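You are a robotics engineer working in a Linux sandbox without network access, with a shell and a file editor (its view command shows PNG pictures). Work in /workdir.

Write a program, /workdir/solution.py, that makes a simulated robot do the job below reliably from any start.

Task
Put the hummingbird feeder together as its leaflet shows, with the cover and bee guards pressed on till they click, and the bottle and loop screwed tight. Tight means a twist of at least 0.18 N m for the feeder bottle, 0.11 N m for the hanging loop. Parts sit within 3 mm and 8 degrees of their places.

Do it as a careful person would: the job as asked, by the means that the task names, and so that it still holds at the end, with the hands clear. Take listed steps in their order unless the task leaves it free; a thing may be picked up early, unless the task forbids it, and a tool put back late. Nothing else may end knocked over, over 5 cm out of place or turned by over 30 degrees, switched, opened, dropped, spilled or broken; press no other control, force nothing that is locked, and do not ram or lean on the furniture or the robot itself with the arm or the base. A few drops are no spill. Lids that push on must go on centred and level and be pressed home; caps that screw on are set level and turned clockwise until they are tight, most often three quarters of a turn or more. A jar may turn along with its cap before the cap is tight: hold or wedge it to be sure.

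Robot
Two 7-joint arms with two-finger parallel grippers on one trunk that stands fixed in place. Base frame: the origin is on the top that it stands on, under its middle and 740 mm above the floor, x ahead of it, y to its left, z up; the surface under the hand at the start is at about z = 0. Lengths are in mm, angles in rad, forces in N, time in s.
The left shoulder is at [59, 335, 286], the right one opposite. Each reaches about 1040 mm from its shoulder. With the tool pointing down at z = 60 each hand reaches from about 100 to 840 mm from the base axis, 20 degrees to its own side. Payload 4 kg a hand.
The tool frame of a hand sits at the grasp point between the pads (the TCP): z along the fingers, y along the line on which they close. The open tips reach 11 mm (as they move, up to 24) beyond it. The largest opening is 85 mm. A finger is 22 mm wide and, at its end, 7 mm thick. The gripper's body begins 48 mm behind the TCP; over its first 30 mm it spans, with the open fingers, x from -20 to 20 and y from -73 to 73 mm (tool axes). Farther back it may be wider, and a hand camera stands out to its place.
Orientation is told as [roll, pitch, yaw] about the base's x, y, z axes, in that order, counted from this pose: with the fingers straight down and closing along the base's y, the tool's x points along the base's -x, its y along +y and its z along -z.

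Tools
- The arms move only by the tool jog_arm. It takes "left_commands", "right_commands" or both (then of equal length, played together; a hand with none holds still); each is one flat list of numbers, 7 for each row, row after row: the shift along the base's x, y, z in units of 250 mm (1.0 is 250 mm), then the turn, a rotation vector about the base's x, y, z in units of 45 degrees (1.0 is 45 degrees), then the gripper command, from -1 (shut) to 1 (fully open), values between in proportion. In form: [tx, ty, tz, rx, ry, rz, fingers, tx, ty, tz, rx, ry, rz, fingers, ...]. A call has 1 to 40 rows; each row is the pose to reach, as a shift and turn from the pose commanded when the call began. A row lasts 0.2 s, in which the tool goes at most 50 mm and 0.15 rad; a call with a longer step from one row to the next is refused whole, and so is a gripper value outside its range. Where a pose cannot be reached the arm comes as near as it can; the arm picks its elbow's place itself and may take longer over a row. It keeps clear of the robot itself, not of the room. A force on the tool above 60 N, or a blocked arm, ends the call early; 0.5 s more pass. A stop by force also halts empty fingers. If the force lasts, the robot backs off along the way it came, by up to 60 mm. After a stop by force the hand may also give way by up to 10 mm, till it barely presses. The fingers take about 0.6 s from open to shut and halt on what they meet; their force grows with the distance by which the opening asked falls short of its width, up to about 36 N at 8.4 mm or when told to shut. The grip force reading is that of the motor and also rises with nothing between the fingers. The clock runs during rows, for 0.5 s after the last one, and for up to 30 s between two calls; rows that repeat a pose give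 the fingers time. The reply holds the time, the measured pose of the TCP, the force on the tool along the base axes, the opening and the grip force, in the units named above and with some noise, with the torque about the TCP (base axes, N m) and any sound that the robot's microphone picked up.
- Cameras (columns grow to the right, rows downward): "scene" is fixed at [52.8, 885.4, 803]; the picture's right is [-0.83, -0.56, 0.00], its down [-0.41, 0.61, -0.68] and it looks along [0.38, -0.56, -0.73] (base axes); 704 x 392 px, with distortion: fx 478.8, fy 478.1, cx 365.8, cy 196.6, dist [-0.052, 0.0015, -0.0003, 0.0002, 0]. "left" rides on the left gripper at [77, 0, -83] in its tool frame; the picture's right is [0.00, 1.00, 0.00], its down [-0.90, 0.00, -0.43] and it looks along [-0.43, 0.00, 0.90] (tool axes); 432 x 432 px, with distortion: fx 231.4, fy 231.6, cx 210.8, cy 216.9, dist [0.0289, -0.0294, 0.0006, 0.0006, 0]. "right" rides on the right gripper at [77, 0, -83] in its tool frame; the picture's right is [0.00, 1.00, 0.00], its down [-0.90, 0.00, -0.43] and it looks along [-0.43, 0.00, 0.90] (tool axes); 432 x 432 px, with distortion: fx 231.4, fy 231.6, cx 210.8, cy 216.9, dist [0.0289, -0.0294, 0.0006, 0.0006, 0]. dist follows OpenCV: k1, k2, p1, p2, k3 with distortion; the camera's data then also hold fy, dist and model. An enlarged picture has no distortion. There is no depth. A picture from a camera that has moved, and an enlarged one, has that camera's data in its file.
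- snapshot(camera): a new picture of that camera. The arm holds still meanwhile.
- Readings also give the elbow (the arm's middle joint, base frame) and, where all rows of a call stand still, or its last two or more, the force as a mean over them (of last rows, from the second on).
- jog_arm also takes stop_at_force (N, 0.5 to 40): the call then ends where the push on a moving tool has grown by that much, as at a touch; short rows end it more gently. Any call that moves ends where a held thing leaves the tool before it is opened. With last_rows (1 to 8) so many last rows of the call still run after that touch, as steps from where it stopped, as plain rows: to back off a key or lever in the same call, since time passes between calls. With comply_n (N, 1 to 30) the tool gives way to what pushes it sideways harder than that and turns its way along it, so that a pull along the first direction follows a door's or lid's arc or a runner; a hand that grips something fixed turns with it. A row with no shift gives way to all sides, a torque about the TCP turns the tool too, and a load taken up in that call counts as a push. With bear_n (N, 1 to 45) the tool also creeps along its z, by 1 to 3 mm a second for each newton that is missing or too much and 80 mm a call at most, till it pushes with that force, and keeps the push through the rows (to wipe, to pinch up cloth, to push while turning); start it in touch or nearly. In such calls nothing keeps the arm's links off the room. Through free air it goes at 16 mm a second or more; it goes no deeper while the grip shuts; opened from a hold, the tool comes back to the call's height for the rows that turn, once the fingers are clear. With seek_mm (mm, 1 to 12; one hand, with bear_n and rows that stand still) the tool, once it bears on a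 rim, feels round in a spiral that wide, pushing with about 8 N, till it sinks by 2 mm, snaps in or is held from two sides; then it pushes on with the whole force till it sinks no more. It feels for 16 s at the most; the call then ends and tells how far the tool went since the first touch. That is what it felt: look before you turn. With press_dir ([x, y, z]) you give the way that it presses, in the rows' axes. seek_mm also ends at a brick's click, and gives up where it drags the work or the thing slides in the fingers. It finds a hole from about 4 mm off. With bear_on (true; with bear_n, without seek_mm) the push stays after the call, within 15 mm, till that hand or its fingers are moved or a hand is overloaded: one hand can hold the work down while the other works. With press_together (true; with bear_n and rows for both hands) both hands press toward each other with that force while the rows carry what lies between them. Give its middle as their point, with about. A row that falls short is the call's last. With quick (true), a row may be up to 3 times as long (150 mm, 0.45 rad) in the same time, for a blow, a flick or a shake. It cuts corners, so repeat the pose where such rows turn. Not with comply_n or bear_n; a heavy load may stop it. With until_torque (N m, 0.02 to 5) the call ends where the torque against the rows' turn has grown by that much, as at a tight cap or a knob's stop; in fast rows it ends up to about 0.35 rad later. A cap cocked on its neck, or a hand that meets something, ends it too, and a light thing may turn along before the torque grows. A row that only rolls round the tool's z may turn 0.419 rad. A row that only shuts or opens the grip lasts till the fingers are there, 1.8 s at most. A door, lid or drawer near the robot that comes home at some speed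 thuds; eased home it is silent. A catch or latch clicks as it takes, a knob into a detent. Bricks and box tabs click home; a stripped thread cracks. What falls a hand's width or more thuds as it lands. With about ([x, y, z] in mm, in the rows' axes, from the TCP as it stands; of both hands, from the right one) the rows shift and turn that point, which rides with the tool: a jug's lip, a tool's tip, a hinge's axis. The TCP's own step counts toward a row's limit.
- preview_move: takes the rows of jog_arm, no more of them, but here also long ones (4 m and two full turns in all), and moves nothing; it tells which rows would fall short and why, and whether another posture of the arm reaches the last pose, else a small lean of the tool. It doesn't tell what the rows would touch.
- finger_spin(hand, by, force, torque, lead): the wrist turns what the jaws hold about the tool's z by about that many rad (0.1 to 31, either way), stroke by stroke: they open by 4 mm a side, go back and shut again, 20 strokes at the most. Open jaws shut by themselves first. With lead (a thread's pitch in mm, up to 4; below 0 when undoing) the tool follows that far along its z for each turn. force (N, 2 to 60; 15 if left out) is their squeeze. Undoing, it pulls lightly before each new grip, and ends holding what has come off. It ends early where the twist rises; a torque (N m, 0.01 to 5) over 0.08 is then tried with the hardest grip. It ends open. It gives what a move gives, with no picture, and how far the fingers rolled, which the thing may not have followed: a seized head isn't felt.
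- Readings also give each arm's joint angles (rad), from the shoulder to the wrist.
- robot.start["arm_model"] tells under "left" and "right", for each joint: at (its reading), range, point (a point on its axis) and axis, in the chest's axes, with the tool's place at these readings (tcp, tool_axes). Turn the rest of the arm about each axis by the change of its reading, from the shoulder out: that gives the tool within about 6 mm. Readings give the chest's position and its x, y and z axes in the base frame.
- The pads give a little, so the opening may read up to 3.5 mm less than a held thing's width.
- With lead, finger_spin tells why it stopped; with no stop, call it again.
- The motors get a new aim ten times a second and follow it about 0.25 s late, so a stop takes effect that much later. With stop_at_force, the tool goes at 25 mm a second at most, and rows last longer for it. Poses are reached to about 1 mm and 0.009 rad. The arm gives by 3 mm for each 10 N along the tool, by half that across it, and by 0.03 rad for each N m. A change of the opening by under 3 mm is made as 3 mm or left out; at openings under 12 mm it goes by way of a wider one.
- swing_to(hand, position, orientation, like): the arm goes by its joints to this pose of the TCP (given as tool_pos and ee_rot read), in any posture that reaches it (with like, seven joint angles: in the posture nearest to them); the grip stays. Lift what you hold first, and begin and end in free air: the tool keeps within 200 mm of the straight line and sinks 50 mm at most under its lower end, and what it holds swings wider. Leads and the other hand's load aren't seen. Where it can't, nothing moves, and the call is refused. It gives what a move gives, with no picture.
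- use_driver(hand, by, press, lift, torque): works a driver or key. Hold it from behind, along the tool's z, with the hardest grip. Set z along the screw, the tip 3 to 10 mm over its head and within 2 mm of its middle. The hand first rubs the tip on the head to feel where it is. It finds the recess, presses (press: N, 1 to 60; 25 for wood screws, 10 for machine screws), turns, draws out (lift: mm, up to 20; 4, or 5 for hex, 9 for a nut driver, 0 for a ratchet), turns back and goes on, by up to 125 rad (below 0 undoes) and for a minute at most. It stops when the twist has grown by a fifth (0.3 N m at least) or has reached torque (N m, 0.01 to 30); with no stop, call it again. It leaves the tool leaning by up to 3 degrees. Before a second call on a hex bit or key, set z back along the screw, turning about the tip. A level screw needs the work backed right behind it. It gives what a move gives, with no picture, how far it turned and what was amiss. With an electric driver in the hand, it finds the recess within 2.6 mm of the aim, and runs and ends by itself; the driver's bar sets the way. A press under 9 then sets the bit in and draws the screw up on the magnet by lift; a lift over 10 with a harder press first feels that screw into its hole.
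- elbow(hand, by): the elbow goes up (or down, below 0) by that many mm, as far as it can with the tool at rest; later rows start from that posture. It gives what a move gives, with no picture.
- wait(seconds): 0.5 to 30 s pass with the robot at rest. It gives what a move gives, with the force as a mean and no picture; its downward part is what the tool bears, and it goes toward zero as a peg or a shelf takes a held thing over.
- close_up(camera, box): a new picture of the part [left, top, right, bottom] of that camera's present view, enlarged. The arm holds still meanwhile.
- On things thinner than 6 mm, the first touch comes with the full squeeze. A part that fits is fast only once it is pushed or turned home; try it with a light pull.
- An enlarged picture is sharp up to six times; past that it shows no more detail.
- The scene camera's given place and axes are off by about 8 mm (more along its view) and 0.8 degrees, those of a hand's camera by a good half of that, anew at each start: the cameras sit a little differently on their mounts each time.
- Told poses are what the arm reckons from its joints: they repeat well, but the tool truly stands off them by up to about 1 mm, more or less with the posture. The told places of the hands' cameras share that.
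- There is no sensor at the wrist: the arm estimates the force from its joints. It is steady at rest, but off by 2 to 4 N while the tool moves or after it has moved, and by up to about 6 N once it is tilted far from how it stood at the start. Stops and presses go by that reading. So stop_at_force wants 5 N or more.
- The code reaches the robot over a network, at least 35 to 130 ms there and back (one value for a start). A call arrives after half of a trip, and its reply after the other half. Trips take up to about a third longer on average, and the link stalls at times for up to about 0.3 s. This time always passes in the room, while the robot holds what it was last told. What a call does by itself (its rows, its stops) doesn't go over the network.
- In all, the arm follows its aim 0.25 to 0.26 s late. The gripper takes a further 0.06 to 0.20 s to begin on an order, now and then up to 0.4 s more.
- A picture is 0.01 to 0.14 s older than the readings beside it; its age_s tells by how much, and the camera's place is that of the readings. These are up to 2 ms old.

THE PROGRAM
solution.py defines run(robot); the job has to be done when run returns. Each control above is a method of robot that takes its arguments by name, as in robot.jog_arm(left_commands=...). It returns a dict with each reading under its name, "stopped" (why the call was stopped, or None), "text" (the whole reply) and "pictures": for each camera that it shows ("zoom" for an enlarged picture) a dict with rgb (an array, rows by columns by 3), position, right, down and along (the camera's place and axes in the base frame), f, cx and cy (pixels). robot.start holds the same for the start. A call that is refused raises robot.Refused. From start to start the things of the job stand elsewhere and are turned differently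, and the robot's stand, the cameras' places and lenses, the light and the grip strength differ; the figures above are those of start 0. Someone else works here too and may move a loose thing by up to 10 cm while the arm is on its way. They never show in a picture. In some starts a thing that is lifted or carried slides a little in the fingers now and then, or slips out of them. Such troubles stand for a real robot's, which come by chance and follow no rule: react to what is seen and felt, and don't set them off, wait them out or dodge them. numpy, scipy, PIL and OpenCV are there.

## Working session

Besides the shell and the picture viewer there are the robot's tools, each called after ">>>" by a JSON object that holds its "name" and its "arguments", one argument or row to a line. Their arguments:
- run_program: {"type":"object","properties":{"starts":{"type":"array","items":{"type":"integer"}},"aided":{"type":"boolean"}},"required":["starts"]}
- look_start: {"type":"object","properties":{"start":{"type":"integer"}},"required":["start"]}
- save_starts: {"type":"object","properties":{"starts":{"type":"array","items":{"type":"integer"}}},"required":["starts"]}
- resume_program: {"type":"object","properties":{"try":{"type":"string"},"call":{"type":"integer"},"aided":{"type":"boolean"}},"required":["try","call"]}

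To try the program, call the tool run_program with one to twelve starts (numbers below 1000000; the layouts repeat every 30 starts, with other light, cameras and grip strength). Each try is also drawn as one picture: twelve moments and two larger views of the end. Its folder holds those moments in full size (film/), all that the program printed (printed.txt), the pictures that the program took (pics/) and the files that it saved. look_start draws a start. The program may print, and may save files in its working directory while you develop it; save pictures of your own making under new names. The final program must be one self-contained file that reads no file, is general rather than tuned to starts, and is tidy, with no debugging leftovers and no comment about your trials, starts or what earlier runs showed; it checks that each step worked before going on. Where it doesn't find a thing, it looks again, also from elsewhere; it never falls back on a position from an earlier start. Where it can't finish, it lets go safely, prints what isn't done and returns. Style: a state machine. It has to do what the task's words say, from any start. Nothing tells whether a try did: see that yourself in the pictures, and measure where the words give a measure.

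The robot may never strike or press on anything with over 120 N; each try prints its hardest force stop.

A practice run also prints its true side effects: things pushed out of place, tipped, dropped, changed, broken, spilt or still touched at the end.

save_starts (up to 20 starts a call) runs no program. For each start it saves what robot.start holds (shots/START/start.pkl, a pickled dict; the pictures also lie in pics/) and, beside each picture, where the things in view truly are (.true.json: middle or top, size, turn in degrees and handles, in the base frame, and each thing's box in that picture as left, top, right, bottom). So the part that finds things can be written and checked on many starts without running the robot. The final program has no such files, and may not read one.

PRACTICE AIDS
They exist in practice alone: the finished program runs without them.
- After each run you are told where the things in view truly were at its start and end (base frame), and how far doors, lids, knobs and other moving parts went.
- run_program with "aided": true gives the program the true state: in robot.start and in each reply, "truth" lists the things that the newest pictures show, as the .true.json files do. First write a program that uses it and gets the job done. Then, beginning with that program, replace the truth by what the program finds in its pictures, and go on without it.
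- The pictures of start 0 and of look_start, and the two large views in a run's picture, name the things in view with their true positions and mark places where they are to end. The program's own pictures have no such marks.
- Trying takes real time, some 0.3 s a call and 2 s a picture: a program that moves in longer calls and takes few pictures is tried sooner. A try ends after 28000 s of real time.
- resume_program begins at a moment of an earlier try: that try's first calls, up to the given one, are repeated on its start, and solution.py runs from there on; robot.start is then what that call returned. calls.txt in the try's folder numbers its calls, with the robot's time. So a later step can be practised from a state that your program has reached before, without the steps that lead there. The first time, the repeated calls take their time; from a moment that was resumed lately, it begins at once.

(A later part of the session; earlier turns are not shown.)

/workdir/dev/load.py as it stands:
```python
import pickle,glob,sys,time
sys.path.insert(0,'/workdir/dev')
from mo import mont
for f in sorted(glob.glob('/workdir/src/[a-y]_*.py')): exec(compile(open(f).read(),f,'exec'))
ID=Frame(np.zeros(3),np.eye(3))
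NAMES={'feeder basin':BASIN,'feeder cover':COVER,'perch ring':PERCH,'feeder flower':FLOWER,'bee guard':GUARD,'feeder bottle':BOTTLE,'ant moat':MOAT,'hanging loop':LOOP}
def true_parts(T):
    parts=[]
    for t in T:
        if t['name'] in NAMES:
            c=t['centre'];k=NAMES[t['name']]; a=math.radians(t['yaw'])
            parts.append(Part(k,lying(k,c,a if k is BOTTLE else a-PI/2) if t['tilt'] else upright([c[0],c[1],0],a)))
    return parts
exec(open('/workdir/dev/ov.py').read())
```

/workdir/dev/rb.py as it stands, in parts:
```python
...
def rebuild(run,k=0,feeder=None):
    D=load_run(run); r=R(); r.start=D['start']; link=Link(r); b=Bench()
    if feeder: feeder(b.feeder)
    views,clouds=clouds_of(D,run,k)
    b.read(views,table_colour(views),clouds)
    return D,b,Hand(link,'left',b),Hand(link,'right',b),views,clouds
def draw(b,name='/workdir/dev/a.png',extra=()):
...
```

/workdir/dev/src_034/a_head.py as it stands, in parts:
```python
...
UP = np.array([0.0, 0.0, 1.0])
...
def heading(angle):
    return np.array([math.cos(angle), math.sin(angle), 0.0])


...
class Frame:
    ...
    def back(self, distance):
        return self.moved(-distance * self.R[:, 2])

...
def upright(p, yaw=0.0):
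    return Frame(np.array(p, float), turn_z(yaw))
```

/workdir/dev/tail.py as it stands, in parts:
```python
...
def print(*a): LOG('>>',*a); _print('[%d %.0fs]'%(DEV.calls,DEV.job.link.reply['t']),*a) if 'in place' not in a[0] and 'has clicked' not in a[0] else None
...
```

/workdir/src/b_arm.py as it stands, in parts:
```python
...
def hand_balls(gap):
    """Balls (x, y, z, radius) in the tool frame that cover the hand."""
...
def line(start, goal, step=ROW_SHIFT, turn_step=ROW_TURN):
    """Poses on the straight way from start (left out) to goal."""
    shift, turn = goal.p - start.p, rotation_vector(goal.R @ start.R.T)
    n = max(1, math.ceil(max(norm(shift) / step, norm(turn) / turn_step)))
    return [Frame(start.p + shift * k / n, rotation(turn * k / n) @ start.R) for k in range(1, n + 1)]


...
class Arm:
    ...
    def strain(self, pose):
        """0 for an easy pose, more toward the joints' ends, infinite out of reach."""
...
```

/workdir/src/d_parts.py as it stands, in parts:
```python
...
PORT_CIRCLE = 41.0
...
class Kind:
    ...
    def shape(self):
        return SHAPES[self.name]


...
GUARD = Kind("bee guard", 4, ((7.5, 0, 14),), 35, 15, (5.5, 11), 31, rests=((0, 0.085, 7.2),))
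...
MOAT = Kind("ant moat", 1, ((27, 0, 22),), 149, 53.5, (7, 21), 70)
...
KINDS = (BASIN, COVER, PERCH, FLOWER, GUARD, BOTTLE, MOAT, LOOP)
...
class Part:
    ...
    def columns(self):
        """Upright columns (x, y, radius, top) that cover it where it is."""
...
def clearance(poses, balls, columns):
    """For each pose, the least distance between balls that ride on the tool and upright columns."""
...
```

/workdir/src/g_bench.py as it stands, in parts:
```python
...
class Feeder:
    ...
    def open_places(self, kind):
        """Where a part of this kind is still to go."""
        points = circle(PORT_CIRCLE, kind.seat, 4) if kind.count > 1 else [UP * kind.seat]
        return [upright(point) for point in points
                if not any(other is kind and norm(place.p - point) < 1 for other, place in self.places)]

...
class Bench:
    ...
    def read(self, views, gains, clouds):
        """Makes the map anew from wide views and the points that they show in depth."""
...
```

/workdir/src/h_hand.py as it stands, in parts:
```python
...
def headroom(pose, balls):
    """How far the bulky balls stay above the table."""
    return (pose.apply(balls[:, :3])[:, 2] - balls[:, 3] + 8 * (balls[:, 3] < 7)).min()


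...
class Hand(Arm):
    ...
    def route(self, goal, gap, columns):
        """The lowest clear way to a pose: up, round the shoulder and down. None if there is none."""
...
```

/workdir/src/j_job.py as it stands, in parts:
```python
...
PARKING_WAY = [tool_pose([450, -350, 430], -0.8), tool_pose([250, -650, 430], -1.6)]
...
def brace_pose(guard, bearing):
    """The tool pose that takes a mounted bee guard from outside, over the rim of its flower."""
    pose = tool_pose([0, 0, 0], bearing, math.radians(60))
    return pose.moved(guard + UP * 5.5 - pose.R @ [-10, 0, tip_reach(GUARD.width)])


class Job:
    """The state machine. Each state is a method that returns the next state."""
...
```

```bash
cd /workdir; cat > dev/t19.py <<'EOF'
exec(open('/workdir/dev/rb.py').read())
def full(f,p=(411,326.5,0),yaw=-52,upto=MOAT):
    f.frame=upright(p,math.radians(yaw))
    for k in KINDS:
        f.places+=[(k,pl) for pl in f.open_places(k)]
        if k is upto: break
D,b,L,H,views,clouds=rebuild('038_start13',1,lambda f:full(f,(412,326,0),0))
b.parts=[]
draw(b)
H.aim=PARKING_WAY[-1]
j=Job.__new__(Job); j.hand=L; j.helper=H; j.feeder=b.feeder
cols=b.columns(feeder=False); balls=hand_balls(26)
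for bearing in np.radians(np.arange(-170,-30,10)):
    frame=b.feeder.frame
    pose = brace_pose(frame.p + PORT_CIRCLE * heading(bearing) + UP * GUARD.seat, bearing); near=pose.back(110)
    print('%.0f'%math.degrees(bearing),'strain %.1f %.1f'%(H.strain(pose),H.strain(near)),'head %.1f'%headroom(pose,balls),'room',clearance([pose]+line(pose,near,20),balls,cols).min().round(1),'route',H.route(near,26,np.vstack([b.columns(),[[412,326,100,700]]])) is not None)
EOF
python dev/t19.py; grep -n "reached right" runs/038_start13/log.txt; grep -c preview runs/038_start13/log.txt
```

```text
-170 strain 0.0 0.0 head 47.5 room -29.7 route False
-160 strain 0.1 0.0 head 47.5 room 8.3 route False
-150 strain 0.5 0.4 head 47.5 room -5.1 route False
-140 strain 1.8 1.7 head 47.5 room -26.9 route True
-130 strain 4.1 4.0 head 47.5 room -6.0 route True
-120 strain 6.9 6.9 head 47.5 room -6.0 route True
-110 strain 5.0 5.0 head 47.5 room -6.0 route True
-100 strain 2.5 2.4 head 47.5 room -1.5 route True
-90 strain 0.9 0.7 head 47.5 room -6.0 route True
-80 strain 0.1 0.0 head 47.5 room -6.0 route True
-70 strain 0.0 0.0 head 47.5 room -4.7 route True
-60 strain 0.0 0.0 head 47.5 room -4.5 route True
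-50 strain 0.2 0.4 head 47.5 room 1.9 route False
-40 strain inf inf head 47.5 room -7.7 route False
604:   reached right [421.5 272.2  61.4] twist -2.27 lean 60 cost 0.0
636:   reached right [ 250. -650.  430.] twist -0.57 lean -0 cost 0.0
1324:   reached right [456.3 277.8  61.4] twist -2.02 lean 60 cost 0.0
1364:   reached right [ 250. -650.  430.] twist -0.57 lean -0 cost 0.0
0
```

View /workdir/dev/a.png

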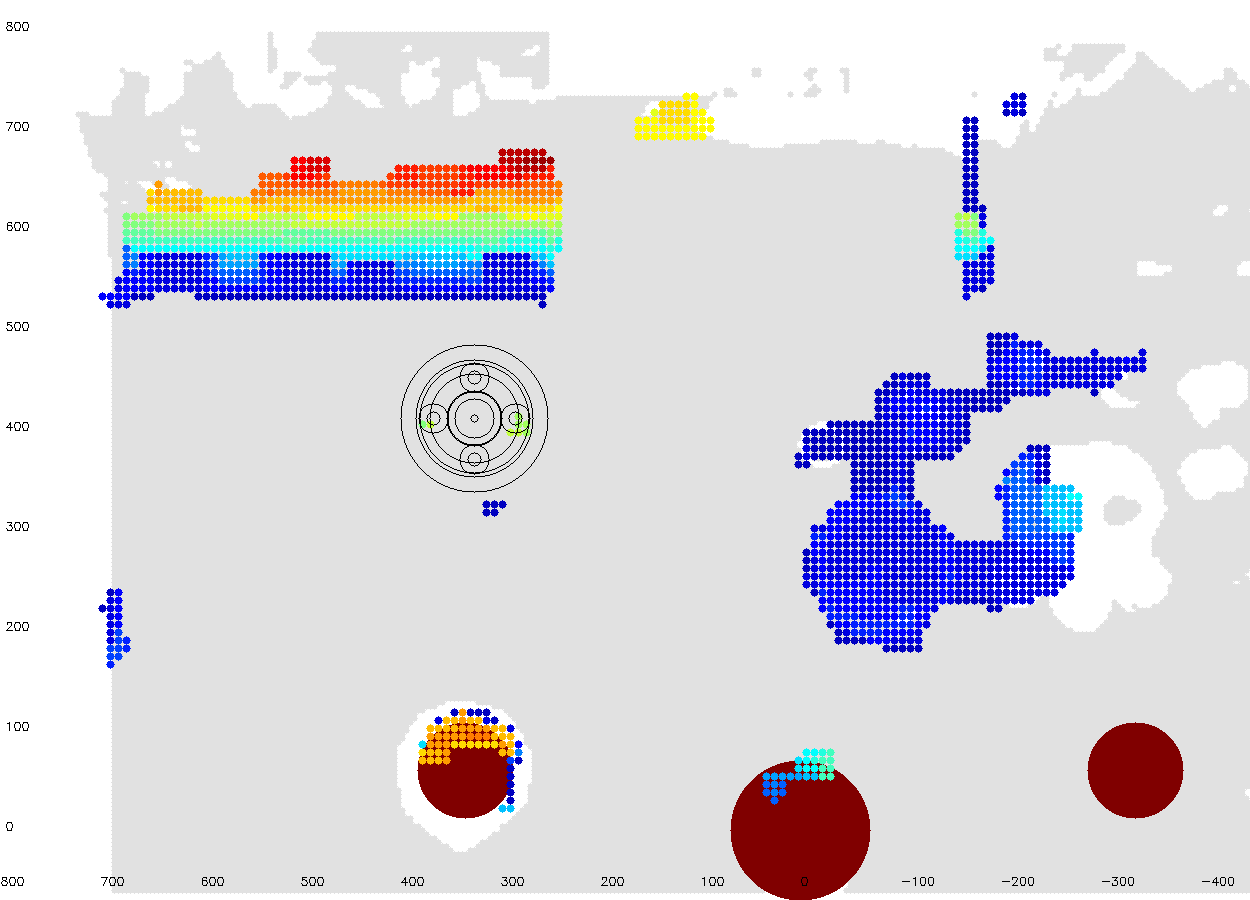

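```bash
cd /workdir; grep -n -A14 -B6 "#362 REF" runs/038_start13/log.txt | cut -c1-200 | head -40; grep -n -A12 "#366 REF" runs/038_start13/log.txt | cut -c1-200|head -14; grep -n "swing" runs/038_start*/calls.txt | cut -c1-260 | head
```

```text
515-  #358 t503 l jog 2  [451.6, 509.3, 74.6] F [2.3, 1.2, 1.8] g 55.7 J [-0.8  1.1  0.4  1.7  2.  -1.7 -0.2]
516-  #359 t504 l jog 3  [451.6, 509.3, 74.6] F [2.7, 1.3, 1.1] g 81.9 J [-0.8  1.1  0.4  1.7  2.  -1.7 -0.2]
517-  #360 t506 l jog 2  [451.5, 509.3, 120.4] F [1.3, 2.5, 0.4] g 81.9 J [-0.8  1.   0.4  1.7  2.  -1.7 -0.3]
518-== CHOOSE bottle real 851
519-== FETCH bottle real 851
520-  #361 t509 l jog 14  [423.1, 496.1, 420.1] F [-1.9, -0.4, -0.5] g 81.9 J [ 0.   0.2  0.6  1.3  3.  -1.7 -1.5]
521:  #362 REFUSED swing_to it found no way there; nothing moved
522->> fetch: it found no way there; nothing moved
523-== RECOVER bottle real 854
524-== CHOOSE bottle real 854
525-== FETCH bottle real 854
526-  #363 t510 l jog 1  [422.9, 496.1, 419.8] F [-1.7, -0.3, -0.5] g 81.9 J [ 0.   0.2  0.6  1.3  3.  -1.7 -1.5]
527-  #364 REFUSED swing_to it found no way there; nothing moved
528->> fetch: it found no way there; nothing moved
529-== RECOVER bottle real 855
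530-== CHOOSE bottle real 855
531-== FETCH bottle real 855
532-  #365 t511 l jog 1  [422.9, 496.1, 419.9] F [-1.7, -0.2, -0.4] g 81.9 J [ 0.   0.2  0.6  1.3  3.  -1.7 -1.5]
533-  #366 REFUSED swing_to it found no way there; nothing moved
534->> fetch: it found no way there; nothing moved
535-== RECOVER bottle real 857
533:  #366 REFUSED swing_to it found no way there; nothing moved
534->> fetch: it found no way there; nothing moved
535-== RECOVER bottle real 857
536-== CHOOSE bottle real 857
537-== FETCH bottle real 857
538-  #367 t512 l jog 1  [422.9, 496.1, 419.8] F [-1.7, -0.5, -0.3] g 81.9 J [ 0.   0.2  0.6  1.3  3.  -1.7 -1.5]
539-  #370 t526 l jog 10  [451.4, 509.0, 187.5] F [-0.9, -0.9, 1.6] g 76.2 J [-0.6  0.4 -0.2  1.7  0.1  1.  -0.2]
540-   reached left [452.  509.7 109.6] twist -3.05 lean -0 cost 0.0
541-   fit #371.43 sup 0.89 len 286 reach 8 [451.4 509.9   0. ] moved [-0.6  0.2  0. ] yaw -60.0 doubt 0.08 0.07 0.000 0.0s
542-   fit #371.44 sup 0.89 len 286 reach 22 [451.4 509.9   0. ] moved [-0.6  0.2  0. ] yaw -60.0 doubt 0.08 0.07 0.000 0.0s
543-   located bottle [451.4 509.9  72.5] yaw -60 up 1.0 T [451.0, 509.0, 73.0] d=[-0.4 -0.9  0.5] yaw 120.0 tilt 0 z [0.0, 145.0]
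544-  #373 t528 l jog 2  [451.5, 509.1, 187.5] F [-1.0, -0.9, 1.4] g 76.2 J [-0.6  0.4 -0.2  1.7  0.1  1.  -0.2]
545-   reached left [451.4 509.9 109.6] twist -3.05 lean -0 cost 0.0
runs/038_start13/calls.txt:365:365 523.5 s swing_to
```

```bash
cd /workdir; cat runs/038_start14/printed.txt | cut -c1-120 | head -8; grep -n -B16 -A3 "good hold" runs/038_start14/log.txt | cut -c1-200 | head -24;  grep -n -B14 -A3 "good hold" runs/038_start6/log.txt | cut -c1-200 | head -44
```

```text
[236 315s] fetch: the fingers did not get a good hold of the flower
[273 360s] fetch: the flower is not where it was
[510 714s] the bottle is tight at 0.34 N m
[540 756s] fetch: the left hand finds no clear pose within reach
[540 756s] fetch: the left hand finds no clear pose within reach
[578 794s] fetch: the left hand finds no clear pose within reach
[578 794s] fetch: the left hand finds no clear pose within reach
[616 853s] fetch: the left hand finds no clear pose within reach
296-   last flower T [426.0, 57.0, 33.0] d=[-0.3  1.   0. ] yaw 168.0 tilt 0 z [28.0, 38.0]
297-   fit #226.23 sup 0.87 len 104 reach 5 [426.5  56.4  28. ] moved [0.2 0.4 0. ] yaw -11.9 doubt 0.09 0.09 0.019 0.0s
298->> the flower is in place
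299-== CHOOSE flower real 620
300-== FETCH flower real 620
301-  #228 t306 l jog 10  [590.2, -186.4, 89.2] F [0.0, 0.1, -2.0] g 43.5 J [ 0.8  1.  -0.1  0.9  0.2  0.9 -0.4]
302-   reached left [ 608.4 -195.9   27.5] twist -2.90 lean 18 cost 2.6
303-   fit #229.24 sup 0.97 len 124 reach 8 [ 610.4 -197.3    0. ] moved [-1.6  0.7  0. ] yaw 0.7 doubt 0.04 0.04 0.008 0.0s
304-   located flower [ 610.4 -197.3    5. ] yaw 1 up 1.0 T [610.0, -197.0, 5.0] d=[-0.4  0.3  0. ] yaw 109.0 tilt 0 z [0.0, 10.0]
305-  #231 t307 l jog 2  [589.0, -184.7, 89.1] F [0.6, -0.6, -1.5] g 43.5 J [ 0.8  1.  -0.1  1.   0.2  0.9 -0.4]
306-   reached left [ 606.9 -195.2   27.5] twist -2.90 lean 18 cost 2.6
307-  #232 t308 l jog 2  [594.7, -188.6, 67.1] F [2.3, 0.0, -2.0] g 43.5 J [ 0.8  1.1 -0.1  0.9  0.2  0.8 -0.4]
308-  #233 t311 l jog 14 st8 [606.2, -195.3, 27.6] F [1.0, -0.1, -1.4] g 43.5 J [ 0.8  1.1 -0.1  0.9  0.2  0.8 -0.4]
309-  #234 t312 l jog 3  [606.1, -195.2, 27.3] F [0.6, -0.4, -1.9] g 0.0 J [ 0.8  1.1 -0.1  0.9  0.2  0.8 -0.4]
310-  #235 t314 l jog 3  [606.1, -195.3, 27.4] F [0.6, -0.4, -1.9] g 44.5 J [ 0.8  1.1 -0.1  0.9  0.2  0.8 -0.4]
311-  #236 t315 l jog 3  [592.4, -187.6, 75.1] F [1.6, 1.3, -2.7] g 44.5 J [ 0.8  1.  -0.1  0.9  0.2  0.9 -0.4]
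312:>> fetch: the fingers did not get a good hold of the flower
313-== RECOVER flower real 631
314-== CHOOSE flower real 631
315-== FETCH flower real 631
587-   feeder [542.3 100.6   0. ] yaw -81.2 T [543.0, 101.0, 34.0] d=[0.7 0.4 0.5] yaw -171.0 tilt 0 z [17.0, 50.0]
588-   held T [543.0, 101.0, 111.0] d=[-0.   0.9 -0. ] yaw -86.0 tilt 0 z [38.0, 183.0]
589-  #407 t568 l jog 3 be8 [542.7, 100.9, 148.3] F [-0.1, -0.6, 8.5] g 56.0 J [ 0.9  0.8  1.   1.4 -0.7  1.2 -0.7]
590-     foot [543.  100.1  38.7]
591-   fit #408.49 sup 0.87 len 367 reach 6 [542.3 100.    0. ] moved [-0.7 -0.2  0. ] yaw -88.6 doubt 0.06 0.06 0.003 0.3s
592-   feeder [542.3 100.    0. ] yaw -88.6 T [543.0, 101.0, 34.0] d=[0.7 1.  0.5] yaw -179.0 tilt 0 z [17.0, 50.0]
593-   held T [543.0, 101.0, 111.0] d=[ 0.   1.2 -0.2] yaw -94.0 tilt 0 z [38.0, 183.0]
594-  #410 t575 r jog 30  [545.5, -52.6, 116.4] F [0.9, 0.5, 0.0] g 26.0 J [ 0.2  0.9  0.4  1.7 -1.4  1.4  2.6]
595-   reached right [543.7  42.8  61.4] twist -2.20 lean 60 cost 0.0
596-  #411 t577 r jog 3  [544.0, 5.4, 83.0] F [2.2, 0.5, 1.4] g 26.0 J [ 0.3  1.   0.3  1.7 -1.5  1.3  2.6] Rm None
597-  #412 t580 r jog 15 st8 [542.7, 42.1, 61.7] F [1.0, -0.5, 0.2] g 26.0 J [ 0.4  1.1  0.3  1.7 -1.6  1.2  2.6] Rm None
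598-  #413 t582 r jog 3  [545.5, 38.3, 64.3] F [1.8, -3.6, 4.3] g 0.0 J [ 0.4  1.   0.3  1.7 -1.6  1.2  2.6] Rm [1.7, -2.72, 3.33]
599-  #414 t584 r jog 3  [545.3, 37.9, 64.3] F [0.8, 1.1, 1.1] g 26.0 J [ 0.4  1.   0.3  1.7 -1.6  1.2  2.6] Rm [0.81, 0.9, 0.96]
600-  #415 t585 r jog 3  [541.9, 1.6, 84.6] F [1.5, 0.3, -0.1] g 26.0 J [ 0.3  1.   0.3  1.7 -1.5  1.3  2.6] Rm None
601:>> tighten: the fingers did not get a good hold of the bee guard
602-== RECOVER bottle real 1041
603-  #416 t586 l jog 2  [543.3, 102.6, 148.3] F [1.7, 1.6, 3.3] g 56.0 J [ 0.9  0.8  1.   1.4 -0.7  1.2 -0.7] Rm None
604-  #417 t588 l jog 3  [543.4, 102.6, 148.2] F [1.5, -0.3, -1.7] g 70.9 J [ 0.9  0.8  1.   1.4 -0.7  1.2 -0.7] Rm [1.5, 0.52, -0.04]
--
833-   fit #603.116 lying sup 0.57 len 49 reach 22 [452.3 368.7   9.8] bearing 81 rise -0.07 roll 0.64
834-   fit #603.117 lying sup 0.51 len 42 reach 22 [451.8 389.4   9.8] bearing 90 rise -0.07 roll -0.64
835-   fit #603.120 lying sup 0.53 len 44 reach 22 [452.8 389.4   9.8] bearing 87 rise -0.07 roll 0.64
836-   fit #603.121 lying sup 0.54 len 50 reach 22 [450.  363.    9.8] bearing 101 rise -0.07 roll -0.64
837-   fit #603.122 lying sup 0.58 len 53 reach 22 [447.3 358.1   8.3] bearing 112 rise -0.28 roll 0.00
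838-   fit #603.127 sup 0.35 len 41 reach 22 [452.1 381.6   0. ] moved [ 0. 16.  0.] yaw 168.0 doubt 0.09 0.23 0.029 0.1s
839-   located hanging loop [452.4 364.1   8.3] yaw -89 up -0.3 T [452.0, 364.0, 8.0] d=[-0.4 -0.1 -0.3] yaw -177.0 tilt 105 z [-10.0, 26.0]
840-  #605 t904 l jog 6  [453.6, 303.8, 71.4] F [1.2, -2.0, 1.9] g 44.1 J [ 0.5  0.9 -0.1  1.8  0.8  1.2  0.4]
841-   reached left [452.8 348.5  26.6] twist -4.73 lean -45 cost 0.0
842-  #606 t905 l jog 2  [453.3, 319.8, 56.4] F [-0.4, -2.3, 1.3] g 44.1 J [ 0.5  0.9 -0.1  1.8  0.8  1.1  0.4]
843-  #607 t909 l jog 14 st8 [453.4, 349.6, 26.7] F [1.4, -2.0, 2.5] g 44.1 J [ 0.4  0.9 -0.   1.9  0.9  1.   0.4]
844-  #608 t910 l jog 3  [453.0, 349.3, 27.0] F [-0.1, -2.3, 4.9] g 6.1 J [ 0.4  0.9 -0.   1.9  0.9  1.   0.4]
845-  #609 t912 l jog 3  [453.1, 349.3, 27.0] F [0.8, -1.6, 2.9] g 44.1 J [ 0.4  0.9 -0.   1.9  0.9  1.   0.4]
846-  #610 t913 l jog 3  [453.2, 313.6, 62.0] F [-0.4, -1.0, 1.8] g 44.1 J [ 0.5  0.9 -0.1  1.8  0.8  1.1  0.4]
847:>> fetch: the fingers did not get a good hold of the hanging loop
848-== RECOVER hanging loop real 1482
849-== CHOOSE hanging loop real 1482
850-== FETCH hanging loop real 1482
```

```bash
cd /workdir; grep -n -B8 -A8 "#681 " runs/038_start11/log.txt | grep -v "foot\|held T\|fit #" | cut -c1-230 | head -30; for s in 2 5 6 7 8 9 10 11 12 13 14 15; do grep -A3 "reached right.*lean 60" runs/038_start$s/log.txt | grep "reached\|r jog 3 " | cut -c1-120 | sed "s/^/$s /" | awk 'NR%3!=2'; done | head -60
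```

```text
960-   feeder [517.9 -16.5   0. ] yaw -163.6 T [519.0, -16.0, 34.0] d=[1.1 0.5 0.5] yaw 16.0 tilt 0 z [17.0, 50.0]
962-  #678 t1040 l jog 3 be8 [518.7, -17.4, 199.8] F [-0.2, 1.7, 7.5] g 19.5 J [ 1.2  1.   1.4  1.2 -1.   1.6 -1.3]
965-   feeder [519.5 -16.4   0. ] yaw 179.9 T [520.0, -16.0, 34.0] d=[0.5 0.4 0.5] yaw 0.0 tilt 0 z [17.0, 50.0]
967:  #681 t1047 r jog 27  [518.3, -168.1, 121.4] F [-10.9, 1.5, 13.1] g 26.0 J [ 0.   0.9  0.4  1.8 -1.3  1.4  2.8]
968-   reached right [519.4 -73.6  61.4] twist -2.08 lean 60 cost 0.0
969-  #682 t1048 r jog 3  [521.0, -110.8, 76.7] F [-1.7, 2.2, -2.1] g 25.7 J [ 0.1  1.   0.3  1.8 -1.4  1.4  2.7] Rm None
970-  #683 t1051 r jog 14 st8 [521.0, -74.1, 61.5] F [-0.7, -0.5, -1.8] g 25.7 J [ 0.2  1.   0.3  1.8 -1.5  1.3  2.8] Rm None
971-  #684 t1053 r jog 3  [520.5, -74.1, 61.7] F [-3.2, -0.3, -1.2] g 14.9 J [ 0.2  1.   0.3  1.8 -1.5  1.3  2.8] Rm [-2.38, -0.37, -1.36]
972-  #685 t1054 l jog 2 be15 [519.1, -17.1, 199.7] F [-0.4, 2.2, 14.1] g 19.5 J [ 1.2  1.   1.4  1.2 -1.   1.6 -1.3] Rm [-3.19, -0.2, -1.28]
974-  #686 t1055 l jog 3 be15 [520.4, -17.2, 199.5] F [-0.6, -0.1, 14.9] g 19.5 J [ 1.2  1.   1.4  1.2 -1.   1.6 -1.2] Rm [-3.2, -0.16, -1.31]
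2    reached right [414.8 107.   61.4] twist -2.08 lean 60 cost 0.0
2   #429 t602 r jog 3  [415.0, 106.4, 62.2] F [0.3, -2.3, 0.9] g 14.8 J [ 0.4  1.   0.1  1.7 -1.4  1.1  2.7] Rm [0.46, -2.
2    reached right [416.7 106.6  61.4] twist -2.10 lean 60 cost 0.0
2   #599 t912 r jog 3  [417.3, 106.0, 61.7] F [-0.6, -3.9, -0.9] g 14.4 J [ 0.4  1.   0.   1.7 -1.4  1.1  2.7] Rm [-0.22, 
5    reached right [395.3 116.8  61.4] twist -2.23 lean 60 cost 0.0
5   #417 t581 r jog 3  [395.7, 115.7, 61.6] F [-0.8, -0.4, 0.9] g 14.8 J [ 0.6  1.   0.2  1.8 -1.6  1.2  2.8] Rm [-0.45, -
5    reached right [411.2 119.8  61.4] twist -2.03 lean 60 cost 0.0
5   #638 t996 r jog 3  [411.3, 119.3, 62.2] F [-1.3, -0.3, 1.1] g 14.8 J [ 0.5  1.1  0.2  1.6 -1.4  1.3  2.6] Rm [-0.77, -
6    reached right [543.7  42.8  61.4] twist -2.20 lean 60 cost 0.0
6   #413 t582 r jog 3  [545.5, 38.3, 64.3] F [1.8, -3.6, 4.3] g 0.0 J [ 0.4  1.   0.3  1.7 -1.6  1.2  2.6] Rm [1.7, -2.72,
6    reached right [543.8  44.6  61.4] twist -2.21 lean 60 cost 0.0
6   #437 t621 r jog 3  [544.4, 43.9, 61.5] F [2.0, -0.7, 1.2] g 14.8 J [ 0.4  1.   0.3  1.7 -1.6  1.2  2.6] Rm [1.51, -0.7
6    reached right [550.9  42.6  61.4] twist -2.24 lean 60 cost 0.0
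6   #712 t1115 r jog 3  [551.6, 41.7, 62.4] F [2.9, -0.9, 0.3] g 14.4 J [ 0.4  1.   0.2  1.7 -1.6  1.2  2.6] Rm [2.14, -0.
7    reached right [395.5  89.3  61.4] twist -2.28 lean 60 cost 0.0
7   #410 t569 r jog 3  [395.3, 89.8, 61.9] F [2.7, 0.3, 0.5] g 14.8 J [ 0.5  1.   0.2  2.  -1.7  1.2  2.9] Rm [2.02, -0.02
7    reached right [415.8  88.6  61.4] twist -2.01 lean 60 cost 0.0
7   #703 t1091 r jog 3  [415.4, 88.7, 61.5] F [3.5, 0.9, 0.7] g 14.8 J [ 0.5  1.   0.2  1.7 -1.4  1.3  2.7] Rm [3.14, 0.7,
8    reached right [530.6   5.2  61.4] twist -2.22 lean 60 cost 0.0
8   #631 t986 r jog 3  [530.8, 5.6, 61.9] F [4.2, -4.5, 2.1] g 14.8 J [ 0.3  1.   0.2  1.8 -1.6  1.2  2.7] Rm [3.46, -4.28
9    reached right [377.2 128.5  61.4] twist -2.07 lean 60 cost 0.0
9   #405 t583 r jog 3  [377.1, 128.1, 61.8] F [1.2, 0.4, -0.2] g 14.8 J [ 0.6  1.   0.2  1.7 -1.4  1.2  2.7] Rm [1.2, 0.4,
9    reached right [384.1 124.9  61.4] twist -2.08 lean 60 cost 0.0
9   #540 t834 r jog 3  [384.3, 125.0, 61.6] F [-1.7, -0.3, -1.2] g 14.8 J [ 0.5  1.   0.1  1.7 -1.4  1.2  2.7] Rm [-1.52, 
10    reached right [425.7 356.9  61.4] twist -2.20 lean 60 cost 0.0
10   #416 t608 r jog 3  [424.8, 357.5, 62.1] F [1.6, -5.1, -1.3] g 14.8 J [ 0.8  1.3  0.1  0.9 -1.4  1.1  2.1] Rm [1.18, -5
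10    reached right [428.3 357.7  61.4] twist -2.24 lean 60 cost 0.0
10   #567 t883 r jog 3  [427.3, 358.4, 61.5] F [1.2, -4.7, -1.6] g 14.8 J [ 0.8  1.3  0.   1.  -1.3  1.   2.1] Rm [1.2, -4.
11    reached right [504.4 -67.1  61.4] twist -2.10 lean 60 cost 0.0
11   #543 t788 r jog 3  [505.0, -67.1, 61.6] F [-2.2, 1.5, 0.4] g 14.9 J [ 0.2  1.   0.3  1.9 -1.5  1.3  2.8] Rm [-1.81, 1.
11    reached right [519.4 -73.6  61.4] twist -2.08 lean 60 cost 0.0
11   #684 t1053 r jog 3  [520.5, -74.1, 61.7] F [-3.2, -0.3, -1.2] g 14.9 J [ 0.2  1.   0.3  1.8 -1.5  1.3  2.8] Rm [-2.38,
12    reached right [464.4 -37.1  61.4] twist -2.13 lean 60 cost 0.0
12   #408 t571 r jog 3  [465.0, -36.3, 61.6] F [1.4, -1.4, 2.2] g 14.8 J [ 0.3  1.   0.3  1.9 -1.5  1.3  2.9] Rm [1.35, -1.
12    reached right [470.2 -41.3  61.4] twist -2.14 lean 60 cost 0.0
12   #561 t838 r jog 3  [470.7, -40.1, 61.8] F [0.3, -0.5, 2.8] g 14.8 J [ 0.2  1.   0.3  1.9 -1.5  1.3  2.9] Rm [0.24, -0.
13    reached right [421.5 272.2  61.4] twist -2.27 lean 60 cost 0.0
13   #415 t624 r jog 3  [421.6, 272.6, 61.8] F [0.1, 0.2, -0.2] g 14.7 J [ 0.7  1.1  0.1  1.4 -1.6  1.   2.4] Rm [0.6, 0.48
13    reached right [456.3 277.8  61.4] twist -2.02 lean 60 cost 0.0
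13   #881 t1397 r jog 3  [457.2, 278.4, 61.5] F [0.7, 0.1, 1.9] g 14.7 J [ 0.7  1.3  0.2  0.9 -1.3  1.3  2.1] Rm [1.38, -0.
14    reached right [405.4  10.5  61.4] twist -2.30 lean 60 cost 0.0
14   #499 t702 r jog 3  [405.2, 10.4, 62.2] F [-0.9, 0.8, 0.1] g 15.0 J [ 0.3  1.   0.2  2.1 -1.7  1.2  3. ] Rm [-0.06, 0.5
15    reached right [500.8 -67.7  61.4] twist -2.48 lean 60 cost 0.0
15   #412 t589 r jog 3  [501.0, -68.3, 61.7] F [0.1, -0.8, 0.1] g 14.8 J [ 0.3  1.   0.3  2.2 -2.   1.3  3. ] Rm [0.48, -0.
15    reached right [508.  -68.8  61.4] twist -2.48 lean 60 cost 0.0
15   #614 t939 r jog 3  [508.6, -69.5, 62.5] F [-1.1, 0.0, -1.2] g 14.8 J [ 0.2  1.   0.3  2.2 -2.   1.2  3. ] Rm [-0.92, -
```

```bash
cd /workdir; ls runs/038_start11/film | head -20; cat > dev/t20.py <<'EOF'
exec(open('/workdir/dev/rb.py').read())
D,b,L,H,views,clouds=rebuild('038_start11',0)
im=draw(b,extra=[(518,-168)])
ims=[views[k].rgb[...,::-1] for k in (6,7,8,9)]
top=np.hstack(ims)
cv2.imwrite('dev/a.png',np.vstack([top[:300],cv2.resize(im[:520],(top.shape[1],int(520*top.shape[1]/im.shape[1])))]))
import json
for t in D['start']['truth']:
    if t['name'] not in NAMES: print(t['name'],t['centre'],t.get('size'),t.get('yaw'))
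EOF
python dev/t20.py
```

```text
00_0s.png
01_26s.png
02_89s.png
03_140s.png
04_181s.png
05_254s.png
06_342s.png
07_475s.png
08_587s.png
09_725s.png
10_996s.png
11_1088s.png
sealing ring [335.0, -70.0, 5.0] [42.0, 44.0, 10.0] -90.0
medium fountain tier [360.0, -170.0, 14.0] [86.0, 86.0, 27.0] -90.0
```

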